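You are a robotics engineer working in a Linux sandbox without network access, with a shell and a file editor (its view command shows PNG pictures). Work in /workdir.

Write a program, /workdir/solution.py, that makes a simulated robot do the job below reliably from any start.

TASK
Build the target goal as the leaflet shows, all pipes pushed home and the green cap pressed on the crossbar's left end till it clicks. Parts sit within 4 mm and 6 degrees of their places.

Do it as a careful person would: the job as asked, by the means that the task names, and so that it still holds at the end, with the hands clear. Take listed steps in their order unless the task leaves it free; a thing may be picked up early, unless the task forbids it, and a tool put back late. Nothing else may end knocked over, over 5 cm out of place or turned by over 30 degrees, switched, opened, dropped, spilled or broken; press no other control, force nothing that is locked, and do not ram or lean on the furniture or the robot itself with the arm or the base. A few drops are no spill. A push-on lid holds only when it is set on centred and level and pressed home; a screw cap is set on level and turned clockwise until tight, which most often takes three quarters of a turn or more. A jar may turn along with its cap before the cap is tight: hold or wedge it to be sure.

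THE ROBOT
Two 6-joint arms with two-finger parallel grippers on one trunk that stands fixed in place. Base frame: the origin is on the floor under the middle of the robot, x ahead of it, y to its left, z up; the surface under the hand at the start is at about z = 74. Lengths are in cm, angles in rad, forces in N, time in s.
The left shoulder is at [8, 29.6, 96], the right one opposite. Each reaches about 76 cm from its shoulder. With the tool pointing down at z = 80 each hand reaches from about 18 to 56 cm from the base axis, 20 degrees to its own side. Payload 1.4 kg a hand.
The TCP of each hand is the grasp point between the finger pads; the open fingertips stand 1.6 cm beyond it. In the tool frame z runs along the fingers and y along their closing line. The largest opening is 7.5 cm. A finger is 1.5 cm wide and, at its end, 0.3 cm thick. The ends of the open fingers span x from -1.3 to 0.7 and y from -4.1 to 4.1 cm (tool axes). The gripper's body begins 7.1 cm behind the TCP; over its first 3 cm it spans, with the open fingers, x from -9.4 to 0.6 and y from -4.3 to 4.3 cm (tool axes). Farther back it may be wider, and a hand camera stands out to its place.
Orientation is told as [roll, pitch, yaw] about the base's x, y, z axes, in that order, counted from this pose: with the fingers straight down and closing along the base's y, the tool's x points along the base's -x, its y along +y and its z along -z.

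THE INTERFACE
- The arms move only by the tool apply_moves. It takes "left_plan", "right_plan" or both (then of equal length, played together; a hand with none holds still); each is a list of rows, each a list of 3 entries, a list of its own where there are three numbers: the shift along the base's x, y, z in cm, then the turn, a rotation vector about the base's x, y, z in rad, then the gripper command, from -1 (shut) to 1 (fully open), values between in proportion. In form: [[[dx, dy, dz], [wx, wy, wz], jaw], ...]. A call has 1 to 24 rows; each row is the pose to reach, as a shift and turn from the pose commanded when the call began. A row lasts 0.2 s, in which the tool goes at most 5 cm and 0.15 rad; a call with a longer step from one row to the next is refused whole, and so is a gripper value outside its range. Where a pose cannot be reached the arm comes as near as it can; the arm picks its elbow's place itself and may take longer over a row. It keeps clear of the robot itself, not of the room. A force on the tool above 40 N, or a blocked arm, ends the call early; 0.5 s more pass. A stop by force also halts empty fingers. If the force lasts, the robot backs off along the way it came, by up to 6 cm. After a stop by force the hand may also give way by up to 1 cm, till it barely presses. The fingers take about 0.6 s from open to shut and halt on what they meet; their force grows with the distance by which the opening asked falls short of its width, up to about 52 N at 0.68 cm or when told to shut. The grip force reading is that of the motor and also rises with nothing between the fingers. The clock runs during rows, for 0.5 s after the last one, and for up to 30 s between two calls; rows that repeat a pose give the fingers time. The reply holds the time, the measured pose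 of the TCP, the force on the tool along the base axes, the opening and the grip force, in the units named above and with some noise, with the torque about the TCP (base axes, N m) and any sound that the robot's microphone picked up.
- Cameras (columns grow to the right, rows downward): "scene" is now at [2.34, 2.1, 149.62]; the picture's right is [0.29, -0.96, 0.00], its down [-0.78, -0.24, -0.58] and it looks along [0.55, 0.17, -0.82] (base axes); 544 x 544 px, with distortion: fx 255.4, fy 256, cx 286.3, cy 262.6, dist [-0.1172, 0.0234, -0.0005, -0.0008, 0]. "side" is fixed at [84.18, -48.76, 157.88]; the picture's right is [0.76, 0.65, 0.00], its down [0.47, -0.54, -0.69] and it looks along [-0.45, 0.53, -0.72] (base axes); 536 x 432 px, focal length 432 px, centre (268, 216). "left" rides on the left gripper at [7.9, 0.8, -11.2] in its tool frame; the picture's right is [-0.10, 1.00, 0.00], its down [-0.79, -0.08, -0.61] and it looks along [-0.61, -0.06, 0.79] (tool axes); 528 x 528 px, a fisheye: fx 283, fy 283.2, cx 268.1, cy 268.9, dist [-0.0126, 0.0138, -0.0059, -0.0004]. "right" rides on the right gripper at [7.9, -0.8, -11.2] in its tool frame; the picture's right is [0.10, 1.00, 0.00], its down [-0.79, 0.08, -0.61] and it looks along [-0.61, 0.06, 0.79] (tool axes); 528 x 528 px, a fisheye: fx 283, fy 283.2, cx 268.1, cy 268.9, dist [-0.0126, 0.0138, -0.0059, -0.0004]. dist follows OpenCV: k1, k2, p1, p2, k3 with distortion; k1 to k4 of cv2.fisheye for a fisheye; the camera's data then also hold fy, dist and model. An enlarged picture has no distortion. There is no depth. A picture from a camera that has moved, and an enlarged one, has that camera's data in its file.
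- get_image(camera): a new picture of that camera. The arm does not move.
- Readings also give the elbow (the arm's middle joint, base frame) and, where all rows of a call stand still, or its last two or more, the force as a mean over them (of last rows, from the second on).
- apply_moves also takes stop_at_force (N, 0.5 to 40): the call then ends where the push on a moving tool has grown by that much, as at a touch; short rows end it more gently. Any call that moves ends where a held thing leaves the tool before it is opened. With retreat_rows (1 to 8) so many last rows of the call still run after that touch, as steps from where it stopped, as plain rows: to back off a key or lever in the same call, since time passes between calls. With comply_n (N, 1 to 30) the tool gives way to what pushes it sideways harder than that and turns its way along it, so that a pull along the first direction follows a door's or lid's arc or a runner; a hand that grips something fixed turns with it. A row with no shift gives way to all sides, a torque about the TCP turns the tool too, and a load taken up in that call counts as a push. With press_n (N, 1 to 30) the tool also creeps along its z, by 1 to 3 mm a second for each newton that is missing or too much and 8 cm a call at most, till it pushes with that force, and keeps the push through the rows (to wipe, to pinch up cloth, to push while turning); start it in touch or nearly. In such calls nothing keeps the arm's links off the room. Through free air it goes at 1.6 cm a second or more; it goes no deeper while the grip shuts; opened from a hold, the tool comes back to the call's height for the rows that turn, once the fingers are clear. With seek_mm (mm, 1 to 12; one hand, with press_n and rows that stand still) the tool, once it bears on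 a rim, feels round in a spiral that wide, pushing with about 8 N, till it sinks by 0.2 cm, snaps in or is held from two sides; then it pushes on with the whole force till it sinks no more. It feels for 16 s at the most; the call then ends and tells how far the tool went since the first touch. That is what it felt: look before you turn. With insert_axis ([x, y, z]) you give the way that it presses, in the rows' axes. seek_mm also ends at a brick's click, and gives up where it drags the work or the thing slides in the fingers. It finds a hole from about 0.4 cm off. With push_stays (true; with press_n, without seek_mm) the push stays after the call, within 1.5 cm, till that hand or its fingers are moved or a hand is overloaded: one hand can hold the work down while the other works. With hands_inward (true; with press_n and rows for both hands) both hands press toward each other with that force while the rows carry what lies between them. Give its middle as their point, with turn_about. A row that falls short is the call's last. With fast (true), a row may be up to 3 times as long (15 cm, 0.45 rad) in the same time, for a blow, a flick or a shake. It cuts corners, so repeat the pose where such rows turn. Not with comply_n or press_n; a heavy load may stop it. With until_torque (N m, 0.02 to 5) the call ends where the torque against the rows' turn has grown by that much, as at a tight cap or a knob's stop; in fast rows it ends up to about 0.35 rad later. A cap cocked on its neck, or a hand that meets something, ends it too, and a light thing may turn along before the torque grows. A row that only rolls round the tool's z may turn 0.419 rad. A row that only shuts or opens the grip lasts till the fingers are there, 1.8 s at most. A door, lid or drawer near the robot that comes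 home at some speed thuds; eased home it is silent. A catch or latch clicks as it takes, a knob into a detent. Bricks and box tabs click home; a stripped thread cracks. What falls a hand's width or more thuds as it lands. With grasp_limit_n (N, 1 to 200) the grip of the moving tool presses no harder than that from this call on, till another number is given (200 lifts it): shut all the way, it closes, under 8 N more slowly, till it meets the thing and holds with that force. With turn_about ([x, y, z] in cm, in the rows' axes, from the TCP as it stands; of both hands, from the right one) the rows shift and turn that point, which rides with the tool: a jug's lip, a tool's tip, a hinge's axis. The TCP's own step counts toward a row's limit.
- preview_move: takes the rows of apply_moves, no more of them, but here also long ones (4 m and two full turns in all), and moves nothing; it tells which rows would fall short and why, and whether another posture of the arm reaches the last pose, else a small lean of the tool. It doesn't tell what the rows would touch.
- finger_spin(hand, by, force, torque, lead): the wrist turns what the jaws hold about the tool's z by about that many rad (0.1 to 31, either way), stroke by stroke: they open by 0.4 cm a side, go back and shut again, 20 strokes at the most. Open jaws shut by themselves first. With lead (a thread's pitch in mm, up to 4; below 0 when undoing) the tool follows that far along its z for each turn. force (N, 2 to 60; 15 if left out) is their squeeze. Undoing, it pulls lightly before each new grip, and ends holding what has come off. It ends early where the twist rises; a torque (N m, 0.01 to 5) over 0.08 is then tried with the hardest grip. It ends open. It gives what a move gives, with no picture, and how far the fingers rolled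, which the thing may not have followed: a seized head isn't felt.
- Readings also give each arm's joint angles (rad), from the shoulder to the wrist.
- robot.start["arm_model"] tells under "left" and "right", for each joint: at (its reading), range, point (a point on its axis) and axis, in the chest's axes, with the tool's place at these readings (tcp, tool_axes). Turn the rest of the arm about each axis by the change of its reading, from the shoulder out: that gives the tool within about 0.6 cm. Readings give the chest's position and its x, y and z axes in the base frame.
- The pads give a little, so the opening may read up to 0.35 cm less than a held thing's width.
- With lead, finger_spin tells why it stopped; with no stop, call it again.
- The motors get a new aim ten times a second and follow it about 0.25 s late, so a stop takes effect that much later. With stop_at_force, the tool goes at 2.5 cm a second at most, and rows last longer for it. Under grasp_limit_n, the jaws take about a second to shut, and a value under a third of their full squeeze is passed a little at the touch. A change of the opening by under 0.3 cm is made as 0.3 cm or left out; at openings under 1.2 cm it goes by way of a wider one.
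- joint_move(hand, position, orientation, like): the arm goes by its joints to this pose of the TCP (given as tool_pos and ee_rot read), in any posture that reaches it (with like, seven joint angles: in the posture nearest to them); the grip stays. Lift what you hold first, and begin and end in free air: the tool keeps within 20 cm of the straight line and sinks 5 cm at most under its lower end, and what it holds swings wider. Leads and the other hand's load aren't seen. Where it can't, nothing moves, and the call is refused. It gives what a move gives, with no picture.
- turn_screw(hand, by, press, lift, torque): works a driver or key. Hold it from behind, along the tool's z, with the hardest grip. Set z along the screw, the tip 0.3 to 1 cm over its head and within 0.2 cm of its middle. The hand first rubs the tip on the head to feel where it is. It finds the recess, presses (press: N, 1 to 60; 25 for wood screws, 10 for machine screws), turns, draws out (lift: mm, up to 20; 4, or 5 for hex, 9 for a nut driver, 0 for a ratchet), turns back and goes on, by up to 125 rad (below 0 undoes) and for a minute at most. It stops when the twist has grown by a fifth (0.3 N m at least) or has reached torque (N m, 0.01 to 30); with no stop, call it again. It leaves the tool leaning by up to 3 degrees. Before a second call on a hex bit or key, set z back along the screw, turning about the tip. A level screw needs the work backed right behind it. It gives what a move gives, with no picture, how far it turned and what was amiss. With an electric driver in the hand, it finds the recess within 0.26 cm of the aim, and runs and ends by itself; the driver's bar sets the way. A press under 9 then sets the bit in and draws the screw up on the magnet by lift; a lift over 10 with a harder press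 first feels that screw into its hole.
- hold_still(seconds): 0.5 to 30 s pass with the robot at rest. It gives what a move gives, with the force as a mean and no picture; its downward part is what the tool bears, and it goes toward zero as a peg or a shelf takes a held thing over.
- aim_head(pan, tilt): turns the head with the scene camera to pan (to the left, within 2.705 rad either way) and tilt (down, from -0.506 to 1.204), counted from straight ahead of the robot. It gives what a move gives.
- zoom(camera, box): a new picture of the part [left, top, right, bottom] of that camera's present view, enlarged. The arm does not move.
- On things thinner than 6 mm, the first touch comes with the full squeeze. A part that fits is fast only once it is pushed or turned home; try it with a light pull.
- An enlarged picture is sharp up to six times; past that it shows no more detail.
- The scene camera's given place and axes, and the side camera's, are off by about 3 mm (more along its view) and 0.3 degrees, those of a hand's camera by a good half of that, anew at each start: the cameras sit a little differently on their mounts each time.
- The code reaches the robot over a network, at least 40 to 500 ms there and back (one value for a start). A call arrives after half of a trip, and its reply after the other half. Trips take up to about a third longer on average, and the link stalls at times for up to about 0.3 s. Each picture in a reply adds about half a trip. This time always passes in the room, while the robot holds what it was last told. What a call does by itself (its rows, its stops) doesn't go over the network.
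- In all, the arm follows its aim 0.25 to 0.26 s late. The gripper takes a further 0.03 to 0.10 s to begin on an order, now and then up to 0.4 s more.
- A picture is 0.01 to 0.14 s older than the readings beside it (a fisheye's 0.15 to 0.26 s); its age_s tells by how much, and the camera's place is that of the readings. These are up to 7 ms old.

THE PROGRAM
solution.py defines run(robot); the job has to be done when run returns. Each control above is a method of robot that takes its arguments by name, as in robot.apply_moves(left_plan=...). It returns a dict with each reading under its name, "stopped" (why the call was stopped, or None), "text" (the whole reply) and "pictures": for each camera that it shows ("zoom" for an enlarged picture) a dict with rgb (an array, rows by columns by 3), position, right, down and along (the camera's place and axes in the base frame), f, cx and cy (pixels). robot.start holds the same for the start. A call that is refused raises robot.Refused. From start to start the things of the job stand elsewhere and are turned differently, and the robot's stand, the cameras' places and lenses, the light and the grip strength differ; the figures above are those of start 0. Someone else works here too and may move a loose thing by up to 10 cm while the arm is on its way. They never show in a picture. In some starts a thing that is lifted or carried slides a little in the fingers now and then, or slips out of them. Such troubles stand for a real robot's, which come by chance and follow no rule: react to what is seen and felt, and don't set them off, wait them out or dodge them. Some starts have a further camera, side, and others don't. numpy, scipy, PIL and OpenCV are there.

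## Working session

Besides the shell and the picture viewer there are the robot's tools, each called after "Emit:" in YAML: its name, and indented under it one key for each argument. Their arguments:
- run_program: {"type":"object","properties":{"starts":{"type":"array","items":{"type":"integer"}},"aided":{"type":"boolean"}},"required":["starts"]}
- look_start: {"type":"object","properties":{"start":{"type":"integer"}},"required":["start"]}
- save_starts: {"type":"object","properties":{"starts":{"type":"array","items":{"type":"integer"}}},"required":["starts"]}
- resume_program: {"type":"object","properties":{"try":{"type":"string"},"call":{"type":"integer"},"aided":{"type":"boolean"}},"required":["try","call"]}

Start 0 reads:
clock: 0.0
left_tool_pos: [30.85, 25.02, 96.04]
left_ee_rot: [0.014, -0.002, -0.005]
left_force: [0.6, 0.5, 0.4]
left_wrist_torque: [0.04, -0.01, -0.02]
left_opening: 7.49
left_grip_force: 0.0
left_joint angles: [0.176, 0.098, 0.0, 1.801, 1.244, 1.585, 0.171]
left_elbow: [10.49, 29.2, 122.3]
right_tool_pos: [30.5, -38.28, 96.02]
right_ee_rot: [-0.01, 0.024, -0.012]
right_force: [0.7, -1.0, 0.5]
right_wrist_torque: [0.02, -0.01, 0.01]
right_opening: 7.49
right_grip_force: 0.0
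right_joint angles: [-0.271, 0.131, 0.0, 1.77, 1.262, 1.588, -0.26]
right_elbow: [11.19, -31.49, 122.18]
chest position: [-0.01, 0.01, 96.01]
chest axes: [[1.0, 0.0, 0.0], [0.0, 1.0, 0.0], [0.0, 0.0, 1.0]]
head pan, tilt: [0.293, 0.953]
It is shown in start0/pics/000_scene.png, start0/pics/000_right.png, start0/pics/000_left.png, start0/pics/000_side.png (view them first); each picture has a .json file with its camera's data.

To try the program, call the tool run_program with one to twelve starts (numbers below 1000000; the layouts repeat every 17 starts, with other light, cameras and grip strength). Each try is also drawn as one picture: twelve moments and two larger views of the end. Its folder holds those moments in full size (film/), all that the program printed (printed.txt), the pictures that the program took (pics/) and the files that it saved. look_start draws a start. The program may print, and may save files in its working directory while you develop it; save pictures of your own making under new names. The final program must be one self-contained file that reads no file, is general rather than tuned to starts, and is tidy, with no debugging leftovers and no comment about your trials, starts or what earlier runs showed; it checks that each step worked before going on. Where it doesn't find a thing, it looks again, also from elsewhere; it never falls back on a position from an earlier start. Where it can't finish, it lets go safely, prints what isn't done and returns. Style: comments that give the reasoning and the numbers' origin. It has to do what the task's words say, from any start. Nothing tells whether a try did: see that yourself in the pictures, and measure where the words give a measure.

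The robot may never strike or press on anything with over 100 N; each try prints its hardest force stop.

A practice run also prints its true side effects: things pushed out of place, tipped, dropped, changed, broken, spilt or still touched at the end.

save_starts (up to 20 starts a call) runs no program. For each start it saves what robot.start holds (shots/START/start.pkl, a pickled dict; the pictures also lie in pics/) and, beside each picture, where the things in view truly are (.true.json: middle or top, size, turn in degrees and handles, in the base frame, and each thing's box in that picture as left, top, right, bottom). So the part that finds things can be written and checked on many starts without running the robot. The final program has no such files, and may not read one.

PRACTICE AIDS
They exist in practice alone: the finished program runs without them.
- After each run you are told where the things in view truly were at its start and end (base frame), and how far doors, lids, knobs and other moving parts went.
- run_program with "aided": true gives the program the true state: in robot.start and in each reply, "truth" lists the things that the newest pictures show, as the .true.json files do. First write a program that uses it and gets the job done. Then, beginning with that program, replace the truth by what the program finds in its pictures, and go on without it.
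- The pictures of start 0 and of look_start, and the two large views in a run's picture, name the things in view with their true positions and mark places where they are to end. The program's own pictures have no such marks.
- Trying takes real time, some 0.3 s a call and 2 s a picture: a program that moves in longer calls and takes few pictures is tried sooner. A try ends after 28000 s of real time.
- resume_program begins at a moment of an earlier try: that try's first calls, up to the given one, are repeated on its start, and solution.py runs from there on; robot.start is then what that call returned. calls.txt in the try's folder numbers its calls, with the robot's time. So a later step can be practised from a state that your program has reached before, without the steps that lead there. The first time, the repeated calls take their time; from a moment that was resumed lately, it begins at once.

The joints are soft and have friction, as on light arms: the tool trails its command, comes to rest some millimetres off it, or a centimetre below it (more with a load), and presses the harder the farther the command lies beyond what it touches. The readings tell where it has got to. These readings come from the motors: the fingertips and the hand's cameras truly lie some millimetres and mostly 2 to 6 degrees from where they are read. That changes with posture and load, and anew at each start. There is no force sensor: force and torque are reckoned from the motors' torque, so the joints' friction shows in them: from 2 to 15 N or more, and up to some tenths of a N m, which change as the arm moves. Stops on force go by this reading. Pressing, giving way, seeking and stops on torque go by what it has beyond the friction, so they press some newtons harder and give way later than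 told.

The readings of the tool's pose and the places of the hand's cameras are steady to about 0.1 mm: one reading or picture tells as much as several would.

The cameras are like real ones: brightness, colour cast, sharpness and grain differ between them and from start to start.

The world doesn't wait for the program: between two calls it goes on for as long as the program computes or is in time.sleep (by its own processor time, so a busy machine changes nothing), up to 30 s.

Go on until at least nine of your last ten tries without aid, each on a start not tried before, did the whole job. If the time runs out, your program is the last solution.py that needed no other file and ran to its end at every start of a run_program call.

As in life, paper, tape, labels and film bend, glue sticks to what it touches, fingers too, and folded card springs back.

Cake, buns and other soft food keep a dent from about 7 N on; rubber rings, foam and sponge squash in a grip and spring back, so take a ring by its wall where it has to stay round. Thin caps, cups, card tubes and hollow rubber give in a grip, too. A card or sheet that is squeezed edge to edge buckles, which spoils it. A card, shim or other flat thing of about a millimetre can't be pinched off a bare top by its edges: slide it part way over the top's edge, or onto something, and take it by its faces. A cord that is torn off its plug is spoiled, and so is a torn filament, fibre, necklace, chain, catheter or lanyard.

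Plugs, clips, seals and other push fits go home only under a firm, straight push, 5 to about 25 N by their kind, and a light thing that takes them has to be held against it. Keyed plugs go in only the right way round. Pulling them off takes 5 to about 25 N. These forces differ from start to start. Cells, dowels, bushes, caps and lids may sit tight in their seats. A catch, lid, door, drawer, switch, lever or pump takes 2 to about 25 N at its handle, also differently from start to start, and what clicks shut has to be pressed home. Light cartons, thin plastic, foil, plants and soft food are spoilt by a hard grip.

```bash
cd /workdir; ls -laR . | head -50; cat start0/pics/*.json; nproc; free -g; python3 -V
```

```text
.:
total 16
drwxr-xr-x  4 agent agent 4096 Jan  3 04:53 .
drwxr-xr-x 22 root  root  4096 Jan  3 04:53 ..
drwxr-xr-x  2 agent agent 4096 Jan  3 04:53 pics
drwxr-xr-x  3 agent agent 4096 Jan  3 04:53 start0

./pics:
total 8
drwxr-xr-x 2 agent agent 4096 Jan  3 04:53 .
drwxr-xr-x 4 agent agent 4096 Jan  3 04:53 ..

./start0:
total 12
drwxr-xr-x 3 agent agent 4096 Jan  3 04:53 .
drwxr-xr-x 4 agent agent 4096 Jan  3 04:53 ..
drwxr-xr-x 2 agent agent 4096 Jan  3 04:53 pics

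./start0/pics:
total 1604
drwxr-xr-x 2 agent agent   4096 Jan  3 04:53 .
drwxr-xr-x 3 agent agent   4096 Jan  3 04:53 ..
-rw-r--r-- 1 agent agent    274 Jan  1  1970 000_left.json
-rw-r--r-- 1 agent agent 427454 Jan  1  1970 000_left.png
-rw-r--r-- 1 agent agent    275 Jan  1  1970 000_right.json
-rw-r--r-- 1 agent agent 399819 Jan  1  1970 000_right.png
-rw-r--r-- 1 agent agent    273 Jan  1  1970 000_scene.json
-rw-r--r-- 1 agent agent 379086 Jan  1  1970 000_scene.png
-rw-r--r-- 1 agent agent    191 Jan  1  1970 000_side.json
-rw-r--r-- 1 agent agent 403372 Jan  1  1970 000_side.png
{"position": [23.0, 25.62, 107.12], "right": [0.1017, 0.9947, 0.0148], "down": [0.7862, -0.0895, 0.6114], "along": [0.6095, -0.0504, -0.7912], "f": 283.0, "cx": 268.1, "cy": 268.9, "fy": 283.2, "dist": [-0.0126, 0.0138, -0.0059, -0.0004], "model": "fisheye", "age_s": 0.194}{"position": [22.86, -38.81, 107.49], "right": [-0.0872, 0.9961, -0.008], "down": [0.8028, 0.0751, 0.5915], "along": [0.5898, 0.0452, -0.8063], "f": 283.0, "cx": 268.1, "cy": 268.9, "fy": 283.2, "dist": [-0.0126, 0.0138, -0.0059, -0.0004], "model": "fisheye", "age_s": 0.197}{"position": [2.34, 2.1, 149.62], "right": [0.2893, -0.9572, 0.0], "down": [-0.7803, -0.2358, -0.5793], "along": [0.5546, 0.1676, -0.8151], "f": 255.4, "cx": 286.3, "cy": 262.6, "fy": 256.0, "dist": [-0.1172, 0.0234, -0.0005, -0.0008, 0], "model": "radial", "age_s": 0.014}{"position": [84.18, -48.76, 157.88], "right": [0.7568, 0.6536, 0.0], "down": [0.47, -0.5441, -0.695], "along": [-0.4543, 0.526, -0.719], "f": 432.2, "cx": 268.0, "cy": 216.0, "age_s": 0.046}2
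               total        used        free      shared  buff/cache   available
Mem:               3           0           3           0           0           3
Swap:              0           0           0
Python 3.13.15
```

View /workdir/start0/pics/000_scene.png

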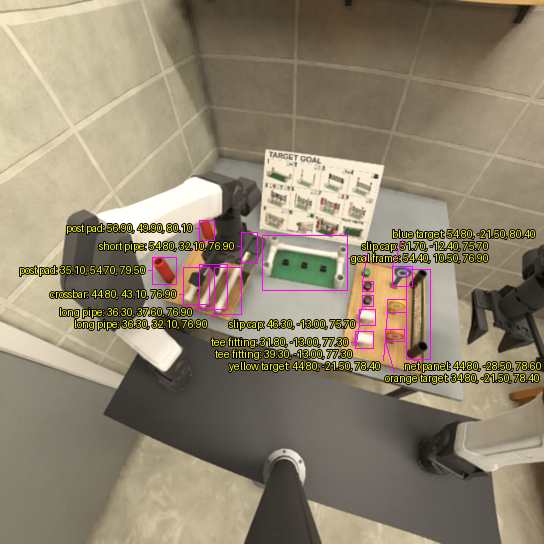

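View /workdir/start0/pics/000_side.png

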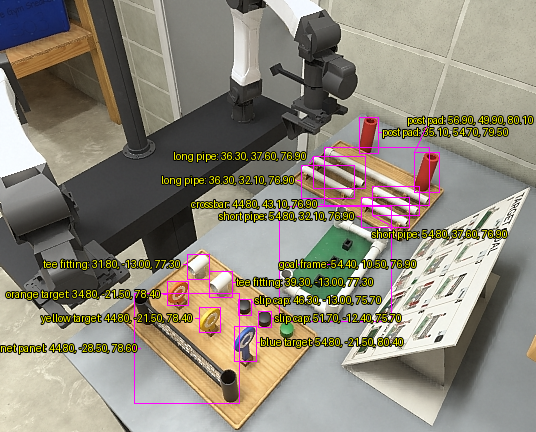

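View /workdir/start0/pics/000_left.png

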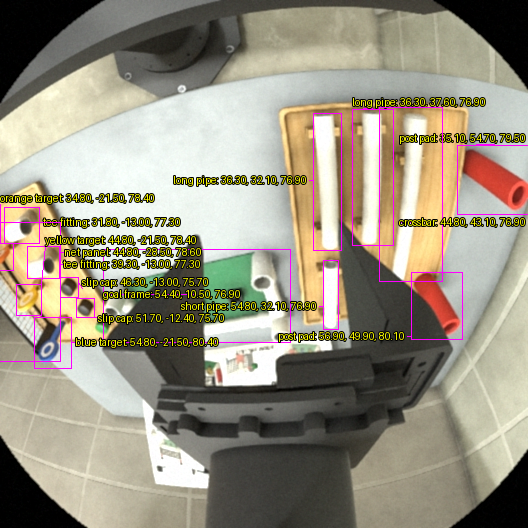

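View /workdir/start0/pics/000_right.png

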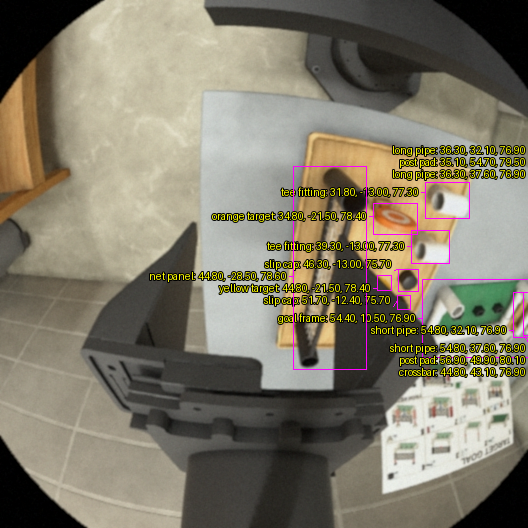

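```bash
cd /workdir; cat > solution.py <<'E'
import numpy as np
from PIL import Image
def run(robot):
    s=robot.start
    print({k:v for k,v in s.items() if k not in('pictures',)})
    for i,b in enumerate([[255,140,390,250],[258,145,325,200],[320,155,390,210],[255,185,325,240],[315,195,385,250],[255,225,355,300],[345,255,440,365]]):
        r=robot.zoom(camera='scene',box=b)
        print(r['text'])
        p=r['pictures']['zoom']
        print({k:v for k,v in p.items() if k!='rgb'},p['rgb'].shape)
E
```

```text
(no output)
```

Emit:
run_program:
  starts: [0]
  aided: true

```text
start 0: the program ran to its end; ended at 2 s after 7 calls; force stops 0; side effects: none; picture: runs/001_start0/film.png
truly, at the start (base frame, cm): goal frame middle [54.4, 10.5, 76.9], turned -85.0 degrees; long pipe middle [36.3, 37.6, 76.9], turned -90.0 degrees; short pipe middle [54.8, 37.6, 76.9], turned -90.0 degrees; post pad middle [35.1, 54.7, 79.5], turned -30.0 degrees; tee fitting middle [31.8, -13.0, 77.3], turned -90.0 degrees; slip cap middle [46.3, -13.0, 75.7], turned -90.0 degrees; long pipe middle [36.3, 32.1, 76.9], turned -90.0 degrees; short pipe middle [54.8, 32.1, 76.9], turned -90.0 degrees; post pad middle [56.9, 49.9, 80.1], turned -101.0 degrees; tee fitting middle [39.3, -13.0, 77.3], turned -90.0 degrees; slip cap middle [51.7, -12.4, 75.7], turned 61.0 degrees; net panel middle [44.8, -28.5, 78.6], turned 0.0 degrees; yellow target middle [44.8, -21.5, 78.4], turned -90.0 degrees; blue target middle [54.8, -21.5, 80.4], turned -90.0 degrees; orange target middle [34.8, -21.5, 78.4], turned -90.0 degrees; crossbar middle [44.8, 43.1, 76.9], turned -90.0 degrees
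truly, at the end (base frame, cm): goal frame middle [54.4, 10.5, 76.9], turned -85.0 degrees; long pipe middle [36.3, 37.6, 76.9], turned -90.0 degrees; short pipe middle [54.8, 37.6, 76.9], turned -90.0 degrees; post pad middle [35.1, 54.7, 79.5], turned -30.0 degrees; tee fitting middle [31.8, -13.0, 77.3], turned -90.0 degrees; slip cap middle [46.3, -13.0, 75.7], turned -90.0 degrees; long pipe middle [36.3, 32.1, 76.9], turned -90.0 degrees; short pipe middle [54.8, 32.1, 76.9], turned -90.0 degrees; post pad middle [56.9, 49.9, 80.1], turned -101.0 degrees; tee fitting middle [39.3, -13.0, 77.3], turned -90.0 degrees; slip cap middle [51.7, -12.4, 75.7], turned 61.0 degrees; net panel middle [44.8, -28.5, 78.6], turned 0.0 degrees; yellow target middle [44.8, -21.5, 78.4], turned -90.0 degrees; blue target middle [54.8, -21.5, 80.4], turned -90.0 degrees; orange target middle [34.8, -21.5, 78.4], turned -90.0 degrees; crossbar middle [44.8, 43.1, 76.9], turned -90.0 degrees
18], [35.45, -38.18, 23.93], [39.11, -39.2, 16.46], [35.22, -38.18, 13.01]], 'axis': [[0.0, 0.0, 1.0], [0.2678, 0.9635, 0.0], [0.0, 0.0, 0.0], [0.2678, 0.9635, 0.0], [0.2678, 0.9635, 0.0], [-0.9633, 0.2678, 0.0201], [-0.0238, -0.0107, -0.9997]], 'slides': [False, False, False, False, False, False, False], 'tcp': [30.51, -38.27, 0.02], 'tool_axes': [[-0.9997, 0.0115, 0.0237], [0.0113, 0.9999, -0.011], [-0.0238, -0.0107, -0.9997]]}}}
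3.86 times; it has an f, cx and cy of its own
{'position': array([  2.34,   2.1 , 149.62]), 'right': array([ 0.2893, -0.9572,  0.    ]), 'down': array([-0.7803, -0.2358, -0.5793]), 'along': array([ 0.5546,  0.1676, -0.8151]), 'f': 984.7, 'cx': 124.0, 'cy': 543.5, 'age_s': 0.024} (544, 544, 3)
7.89 times; it has an f, cx and cy of its own
{'position': array([  2.34,   2.1 , 149.62]), 'right': array([ 0.2893, -0.9572,  0.    ]), 'down': array([-0.7803, -0.2358, -0.5793]), 'along': array([ 0.5546,  0.1676, -0.8151]), 'f': 2016.0, 'cx': 229.0, 'cy': 995.9, 'age_s': 0.02} (544, 544, 3)
7.33 times; it has an f, cx and cy of its own
{'position': array([  2.34,   2.1 , 149.62]), 'right': array([ 0.2893, -0.9572,  0.    ]), 'down': array([-0.7803, -0.2358, -0.5793]), 'along': array([ 0.5546,  0.1676, -0.8151]), 'f': 1871.2, 'cx': -249.0, 'cy': 875.2, 'age_s': 0.04} (544, 544, 3)
7.66 times; it has an f, cx and cy of its own
{'position': array([  2.34,   2.1 , 149.62]), 'right': array([ 0.2893, -0.9572,  0.    ]), 'down': array([-0.7803, -0.2358, -0.5793]), 'along': array([ 0.5546,  0.1676, -0.8151]), 'f': 1957.1, 'cx': 242.8, 'cy': 659.3, 'age_s': 0.036} (544, 544, 3)
7.49 times; it has an f, cx and cy of its own
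{'position': array([  2.34,   2.1 , 149.62]), 'right': array([ 0.2893, -0.9572,  0.    ]), 'down': array([-0.7803, -0.2358, -0.5793]), 'along': array([ 0.5546,  0.1676, -0.8151]), 'f': 1911.9, 'cx': -215.2, 'cy': 578.3, 'age_s': 0.022} (544, 544, 3)
5.39 times; it has an f, cx and cy of its own
{'position': array([  2.34,   2.1 , 149.62]), 'right': array([ 0.2893, -0.9572,  0.    ]), 'down': array([-0.7803, -0.2358, -0.5793]), 'along': array([ 0.5546,  0.1676, -0.8151]), 'f': 1376.9, 'cx': 169.2, 'cy': 272.1, 'age_s': 0.019} (544, 544, 3)
4.65 times; it has an f, cx and cy of its own
{'position': array([  2.34,   2.1 , 149.62]), 'right': array([ 0.2893, -0.9572,  0.    ]), 'down': array([-0.7803, -0.2358, -0.5793]), 'along': array([ 0.5546,  0.1676, -0.8151]), 'f': 1187.5, 'cx': -247.3, 'cy': 36.6, 'age_s': 0.038} (544, 544, 3)
```

Emit:
save_starts:
  starts: [0,1,2,3,4,5,6,7,8,9,10,11,12,13,14,15,16]

```text
shots/0: start.pkl, pics/000_scene.true.json, pics/000_right.true.json, pics/000_left.true.json, pics/000_side.true.json
shots/1: start.pkl, pics/000_scene.true.json, pics/000_right.true.json, pics/000_left.true.json, pics/000_side.true.json
shots/2: start.pkl, pics/000_scene.true.json, pics/000_right.true.json, pics/000_left.true.json, pics/000_side.true.json
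shots/3: start.pkl, pics/000_scene.true.json, pics/000_right.true.json, pics/000_left.true.json, pics/000_side.true.json
shots/4: start.pkl, pics/000_scene.true.json, pics/000_right.true.json, pics/000_left.true.json, pics/000_side.true.json
shots/5: start.pkl, pics/000_scene.true.json, pics/000_right.true.json, pics/000_left.true.json, pics/000_side.true.json
shots/6: start.pkl, pics/000_scene.true.json, pics/000_right.true.json, pics/000_left.true.json, pics/000_side.true.json
shots/7: start.pkl, pics/000_scene.true.json, pics/000_right.true.json, pics/000_left.true.json, pics/000_side.true.json
shots/8: start.pkl, pics/000_scene.true.json, pics/000_right.true.json, pics/000_left.true.json, pics/000_side.true.json
shots/9: start.pkl, pics/000_scene.true.json, pics/000_right.true.json, pics/000_left.true.json, pics/000_side.true.json
shots/10: start.pkl, pics/000_scene.true.json, pics/000_right.true.json, pics/000_left.true.json, pics/000_side.true.json
shots/11: start.pkl, pics/000_scene.true.json, pics/000_right.true.json, pics/000_left.true.json, pics/000_side.true.json
shots/12: start.pkl, pics/000_scene.true.json, pics/000_right.true.json, pics/000_left.true.json, pics/000_side.true.json
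shots/13: start.pkl, pics/000_scene.true.json, pics/000_right.true.json, pics/000_left.true.json, pics/000_side.true.json
shots/14: start.pkl, pics/000_scene.true.json, pics/000_right.true.json, pics/000_left.true.json, pics/000_side.true.json
shots/15: start.pkl, pics/000_scene.true.json, pics/000_right.true.json, pics/000_left.true.json, pics/000_side.true.json
shots/16: start.pkl, pics/000_scene.true.json, pics/000_right.true.json, pics/000_left.true.json, pics/000_side.true.json
```

```bash
cd /workdir; ls -R runs/001_start0; cat runs/001_start0/calls.txt; head -c 9000 runs/001_start0/printed.txt; echo; cat shots/0/pics/000_scene.true.json; pip list 2>/dev/null
```

```text
runs/001_start0:
calls.txt
film
film.png
pics
printed.txt
solution.py

runs/001_start0/film:
00_0s.png
01_0s.png
02_0s.png
03_0s.png
04_0s.png
05_0s.png
06_2s.png
07_2s.png
08_2s.png
09_2s.png
10_2s.png
11_2s.png

runs/001_start0/pics:
000_left.json
000_left.png
000_right.json
000_right.png
000_scene.json
000_scene.png
000_side.json
000_side.png
001_zoom.json
001_zoom.png
002_zoom.json
002_zoom.png
003_zoom.json
003_zoom.png
004_zoom.json
004_zoom.png
005_zoom.json
005_zoom.png
006_zoom.json
006_zoom.png
007_zoom.json
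007_zoom.png
1 0.1 s zoom
2 0.3 s zoom
3 0.6 s zoom
4 0.8 s zoom
5 1.0 s zoom
6 1.2 s zoom
7 1.5 s zoom
{'stopped': None, 'text': 'clock: 0.0\nleft_tool_pos: [30.85, 25.02, 96.04]\nleft_ee_rot: [0.014, -0.002, -0.005]\nleft_force: [0.6, 0.5, 0.4]\nleft_wrist_torque: [0.04, -0.01, -0.02]\nleft_opening: 7.49\nleft_grip_force: 0.0\nleft_joint angles: [0.176, 0.098, 0.0, 1.801, 1.244, 1.585, 0.171]\nleft_elbow: [10.49, 29.2, 122.3]\nright_tool_pos: [30.5, -38.28, 96.02]\nright_ee_rot: [-0.01, 0.024, -0.012]\nright_force: [0.7, -1.0, 0.5]\nright_wrist_torque: [0.02, -0.01, 0.01]\nright_opening: 7.49\nright_grip_force: 0.0\nright_joint angles: [-0.271, 0.131, 0.0, 1.77, 1.262, 1.588, -0.26]\nright_elbow: [11.19, -31.49, 122.18]\nchest position: [-0.01, 0.01, 96.01]\nchest axes: [[1.0, 0.0, 0.0], [0.0, 1.0, 0.0], [0.0, 0.0, 1.0]]\nhead pan, tilt: [0.293, 0.953]', 'clock': 0.0, 'left_tool_pos': [30.85, 25.02, 96.04], 'left_ee_rot': [0.014, -0.002, -0.005], 'left_force': [0.6, 0.5, 0.4], 'left_wrist_torque': [0.04, -0.01, -0.02], 'left_opening': 7.49, 'left_grip_force': 0.0, 'left_joint angles': [0.176, 0.098, 0.0, 1.801, 1.244, 1.585, 0.171], 'left_elbow': [10.49, 29.2, 122.3], 'right_tool_pos': [30.5, -38.28, 96.02], 'right_ee_rot': [-0.01, 0.024, -0.012], 'right_force': [0.7, -1.0, 0.5], 'right_wrist_torque': [0.02, -0.01, 0.01], 'right_opening': 7.49, 'right_grip_force': 0.0, 'right_joint angles': [-0.271, 0.131, 0.0, 1.77, 1.262, 1.588, -0.26], 'right_elbow': [11.19, -31.49, 122.18], 'chest position': [-0.01, 0.01, 96.01], 'chest axes': [[1.0, 0.0, 0.0], [0.0, 1.0, 0.0], [0.0, 0.0, 1.0]], 'head pan, tilt': [0.293, 0.953], 'truth': [{'name': 'goal frame', 'centre': [54.4, 10.5, 76.9], 'size': [27.9, 14.9, 5.9], 'yaw': -85.0, 'tilt': 0, 'foot_top_z': [74.0, 79.9]}, {'name': 'long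 pipe', 'centre': [36.3, 37.6, 76.9], 'size': [2.1, 2.1, 17.0], 'yaw': -90.0, 'tilt': 90, 'foot_top_z': [75.7, 78.0]}, {'name': 'short pipe', 'centre': [54.8, 37.6, 76.9], 'size': [2.1, 2.1, 13.0], 'yaw': -90.0, 'tilt': 90, 'foot_top_z': [75.7, 78.0]}, {'name': 'post pad', 'centre': [35.1, 54.7, 79.5], 'size': [4.0, 4.0, 11.0], 'yaw': -30.0, 'tilt': 0, 'foot_top_z': [74.0, 85.0]}, {'name': 'tee fitting', 'centre': [31.8, -13.0, 77.3], 'size': [4.4, 3.0, 5.4], 'yaw': -90.0, 'tilt': 0, 'foot_top_z': [74.6, 80.0]}, {'name': 'slip cap', 'centre': [46.3, -13.0, 75.7], 'size': [2.9, 2.9, 2.2], 'yaw': -90.0, 'tilt': 0, 'foot_top_z': [74.6, 76.8]}, {'name': 'long pipe', 'centre': [36.3, 32.1, 76.9], 'size': [2.1, 2.1, 17.0], 'yaw': -90.0, 'tilt': 90, 'foot_top_z': [75.7, 78.0]}, {'name': 'short pipe', 'centre': [54.8, 32.1, 76.9], 'size': [2.1, 2.1, 13.0], 'yaw': -90.0, 'tilt': 90, 'foot_top_z': [75.7, 78.0]}, {'name': 'post pad', 'centre': [56.9, 49.9, 80.1], 'size': [4.0, 4.0, 11.0], 'yaw': -101.0, 'tilt': 0, 'foot_top_z': [74.6, 85.6]}, {'name': 'tee fitting', 'centre': [39.3, -13.0, 77.3], 'size': [4.4, 3.0, 5.4], 'yaw': -90.0, 'tilt': 0, 'foot_top_z': [74.6, 80.0]}, {'name': 'slip cap', 'centre': [51.7, -12.4, 75.7], 'size': [2.9, 2.9, 2.2], 'yaw': 61.0, 'tilt': 0, 'foot_top_z': [74.6, 76.8]}, {'name': 'net panel', 'centre': [44.8, -28.5, 78.6], 'size': [28.0, 3.0, 8.0], 'yaw': 0.0, 'tilt': 0, 'foot_top_z': [74.6, 82.6]}, {'name': 'yellow target', 'centre': [44.8, -21.5, 78.4], 'size': [5.4, 0.8, 7.7], 'yaw': -90.0, 'tilt': 0, 'foot_top_z': [74.6, 82.3]}, {'name': 'blue target', 'centre': [54.8, -21.5, 80.4], 'size': [5.4, 0.8, 11.7], 'yaw': -90.0, 'tilt': 0, 'foot_top_z': [74.6, 86.3]}, {'name': 'orange target', 'centre': [34.8, -21.5, 78.4], 'size': [5.4, 0.8, 7.7], 'yaw':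 -90.0, 'tilt': 0, 'foot_top_z': [74.6, 82.3]}, {'name': 'crossbar', 'centre': [44.8, 43.1, 76.9], 'size': [2.9, 2.9, 33.6], 'yaw': -90.0, 'tilt': 90, 'foot_top_z': [75.4, 78.4]}], 'arm_model': {'left': {'at': [0.17698, 0.09721, 0.0, 1.80135, 1.2439, 1.58511, 0.17157], 'range': [[-2.58309, 3.01942], [-1.53589, 2.05949], [0.0, 0.0], [0.03491, 3.05433], [-1.53589, 1.53589], [0.03491, 3.10669], [-2.05949, 2.05949]], 'point': [[6.0, 30.0, -4.09], [7.97, 29.65, 0.0], [7.97, 29.65, 0.0], [10.49, 29.19, 26.28], [35.23, 24.77, 24.07], [39.11, 24.08, 16.67], [35.23, 24.82, 13.14]], 'axis': [[0.0, 0.0, -1.0], [0.1761, 0.9844, 0.0], [0.0, 0.0, 0.0], [0.1761, 0.9844, 0.0], [0.1761, 0.9844, 0.0], [0.9844, -0.1761, -0.0008], [-0.0017, -0.0142, 0.9999]], 'slides': [False, False, False, False, False, False, False], 'tcp': [30.85, 25.03, 0.03], 'tool_axes': [[-1.0, 0.0054, -0.0016], [0.0054, 0.9999, 0.0142], [0.0017, 0.0142, -0.9999]]}, 'right': {'at': [-0.27105, 0.13055, 0.0, 1.76924, 1.2617, 1.58755, -0.25953], 'range': [[-2.58309, 3.01942], [-1.53589, 2.05949], [0.0, 0.0], [0.03491, 3.05433], [-1.53589, 1.53589], [0.03491, 3.10669], [-2.05949, 2.05949]], 'point': [[6.0, -30.0, -4.09], [7.93, -30.53, 0.0], [7.93, -30.53, 0.0], [11.24, -31.45, 26.18], [35.45, -38.18, 23.93], [39.11, -39.2, 16.46], [35.22, -38.18, 13.01]], 'axis': [[0.0, 0.0, 1.0], [0.2678, 0.9635, 0.0], [0.0, 0.0, 0.0], [0.2678, 0.9635, 0.0], [0.2678, 0.9635, 0.0], [-0.9633, 0.2678, 0.0201], [-0.0238, -0.0107, -0.9997]], 'slides': [False, False, False, False, False, False, False], 'tcp': [30.51, -38.27, 0.02], 'tool_axes': [[-0.9997, 0.0115, 0.0237], [0.0113, 0.9999, -0.011], [-0.0238, -0.0107, -0.9997]]}}}
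3.86 times; it has an f, cx and cy of its own
{'position': array([  2.34,   2.1 , 149.62]), 'right': array([ 0.2893, -0.9572,  0.    ]), 'down': array([-0.7803, -0.2358, -0.5793]), 'along': array([ 0.5546,  0.1676, -0.8151]), 'f': 984.7, 'cx': 124.0, 'cy': 543.5, 'age_s': 0.024} (544, 544, 3)
7.89 times; it has an f, cx and cy of its own
{'position': array([  2.34,   2.1 , 149.62]), 'right': array([ 0.2893, -0.9572,  0.    ]), 'down': array([-0.7803, -0.2358, -0.5793]), 'along': array([ 0.5546,  0.1676, -0.8151]), 'f': 2016.0, 'cx': 229.0, 'cy': 995.9, 'age_s': 0.02} (544, 544, 3)
7.33 times; it has an f, cx and cy of its own
{'position': array([  2.34,   2.1 , 149.62]), 'right': array([ 0.2893, -0.9572,  0.    ]), 'down': array([-0.7803, -0.2358, -0.5793]), 'along': array([ 0.5546,  0.1676, -0.8151]), 'f': 1871.2, 'cx': -249.0, 'cy': 875.2, 'age_s': 0.04} (544, 544, 3)
7.66 times; it has an f, cx and cy of its own
{'position': array([  2.34,   2.1 , 149.62]), 'right': array([ 0.2893, -0.9572,  0.    ]), 'down': array([-0.7803, -0.2358, -0.5793]), 'along': array([ 0.5546,  0.1676, -0.8151]), 'f': 1957.1, 'cx': 242.8, 'cy': 659.3, 'age_s': 0.036} (544, 544, 3)
7.49 times; it has an f, cx and cy of its own
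{'position': array([  2.34,   2.1 , 149.62]), 'right': array([ 0.2893, -0.9572,  0.    ]), 'down': array([-0.7803, -0.2358, -0.5793]), 'along': array([ 0.5546,  0.1676, -0.8151]), 'f': 1911.9, 'cx': -215.2, 'cy': 578.3, 'age_s': 0.022} (544, 544, 3)
5.39 times; it has an f, cx and cy of its own
{'position': array([  2.34,   2.1 , 149.62]), 'right': array([ 0.2893, -0.9572,  0.    ]), 'down': array([-0.7803, -0.2358, -0.5793]), 'along': array([ 0.5546,  0.1676, -0.8151]), 'f': 1376.9, 'cx': 169.2, 'cy': 272.1, 'age_s': 0.019} (544, 544, 3)
4.65 times; it has an f, cx and cy of its own
{'position': array([  2.34,   2.1 , 149.62]), 'right': array([ 0.2893, -0.9572,  0.    ]), 'down': array([-0.7803, -0.2358, -0.5793]), 'along': array([ 0.5546,  0.1676, -0.8151]), 'f': 1187.5, 'cx': -247.3, 'cy': 36.6, 'age_s': 0.038} (544, 544, 3)

{"time_s": 0.0, "things": [{"name": "goal frame", "centre": [54.4, 10.5, 76.9], "size": [27.9, 14.9, 5.9], "yaw": -85.0, "tilt": 0, "foot_top_z": [74.0, 79.9], "box": [262, 235, 347, 290]}, {"name": "long pipe", "centre": [36.3, 37.6, 76.9], "size": [2.1, 2.1, 17.0], "yaw": -90.0, "tilt": 90, "foot_top_z": [75.7, 78.0], "box": [199, 264, 227, 309]}, {"name": "short pipe", "centre": [54.8, 37.6, 76.9], "size": [2.1, 2.1, 13.0], "yaw": -90.0, "tilt": 90, "foot_top_z": [75.7, 78.0]}, {"name": "post pad", "centre": [35.1, 54.7, 79.5], "size": [4.0, 4.0, 11.0], "yaw": -30.0, "tilt": 0, "foot_top_z": [74.0, 85.0], "box": [152, 257, 176, 284]}, {"name": "tee fitting", "centre": [31.8, -13.0, 77.3], "size": [4.4, 3.0, 5.4], "yaw": -90.0, "tilt": 0, "foot_top_z": [74.6, 80.0], "box": [355, 331, 373, 348]}, {"name": "slip cap", "centre": [46.3, -13.0, 75.7], "size": [2.9, 2.9, 2.2], "yaw": -90.0, "tilt": 0, "foot_top_z": [74.6, 76.8], "box": [362, 295, 373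, 306]}, {"name": "long pipe", "centre": [36.3, 32.1, 76.9], "size": [2.1, 2.1, 17.0], "yaw": -90.0, "tilt": 90, "foot_top_z": [75.7, 78.0], "box": [214, 267, 241, 314]}, {"name": "short pipe", "centre": [54.8, 32.1, 76.9], "size": [2.1, 2.1, 13.0], "yaw": -90.0, "tilt": 90, "foot_top_z": [75.7, 78.0], "box": [241, 232, 257, 263]}, {"name": "post pad", "centre": [56.9, 49.9, 80.1], "size": [4.0, 4.0, 11.0], "yaw": -101.0, "tilt": 0, "foot_top_z": [74.6, 85.6], "box": [199, 220, 214, 240]}, {"name": "tee fitting", "centre": [39.3, -13.0, 77.3], "size": [4.4, 3.0, 5.4], "yaw": -90.0, "tilt": 0, "foot_top_z": [74.6, 80.0], "box": [359, 309, 375, 325]}, {"name": "slip cap", "centre": [51.7, -12.4, 75.7], "size": [2.9, 2.9, 2.2], "yaw": 61.0, "tilt": 0, "foot_top_z": [74.6, 76.8], "box": [362, 281, 373, 291]}, {"name": "net panel", "centre": [44.8, -28.5, 78.6], "size": [28.0, 3.0, 8.0], "yaw": 0.0, "tilt": 0, "foot_top_z": [74.6, 82.6], "box": [406, 269, 430, 359]}, {"name": "yellow target", "centre": [44.8, -21.5, 78.4], "size": [5.4, 0.8, 7.7], "yaw": -90.0, "tilt": 0, "foot_top_z": [74.6, 82.3], "box": [387, 299, 406, 312]}, {"name": "blue target", "centre": [54.8, -21.5, 80.4], "size": [5.4, 0.8, 11.7], "yaw": -90.0, "tilt": 0, "foot_top_z": [74.6, 86.3], "box": [392, 266, 412, 286]}, {"name": "orange target", "centre": [34.8, -21.5, 78.4], "size": [5.4, 0.8, 7.7], "yaw": -90.0, "tilt": 0, "foot_top_z": [74.6, 82.3], "box": [385, 329, 404, 341]}, {"name": "crossbar", "centre": [44.8, 43.1, 76.9], "size": [2.9, 2.9, 33.6], "yaw": -90.0, "tilt": 90, "foot_top_z": [75.4, 78.4], "box": [183, 267, 209, 304]}]}
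```

View /workdir/runs/001_start0/pics/001_zoom.png

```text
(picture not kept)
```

```bash
cd /workdir; mkdir -p tmp; cat > mont.py <<'E'
import sys
from PIL import Image, ImageDraw
def mont(files,out,cols=2,size=None,label=True):
    ims=[Image.open(f).convert('RGB') if isinstance(f,str) else Image.fromarray(f) for f in files]
    if size: ims=[i.resize((size,int(size*i.height/i.width)),Image.LANCZOS) for i in ims]
    w=max(i.width for i in ims);h=max(i.height for i in ims)
    rows=(len(ims)+cols-1)//cols
    M=Image.new('RGB',(w*cols,h*rows))
    for k,i in enumerate(ims):
        if label and isinstance(files[k],str):
            ImageDraw.Draw(i).text((2,2),'/'.join(files[k].split('/')[-3:]),fill=(255,255,0))
        M.paste(i,(k%cols*w,k//cols*h))
    M.save(out)
if __name__=='__main__':
    mont(sys.argv[4:],sys.argv[1],int(sys.argv[2]),int(sys.argv[3]))
E
python3 mont.py tmp/a.png 2 700 runs/001_start0/pics/00[2-5]_zoom.png;python3 mont.py tmp/b.png 2 700 runs/001_start0/pics/00[67]_zoom.png
```

```text
(no output)
```

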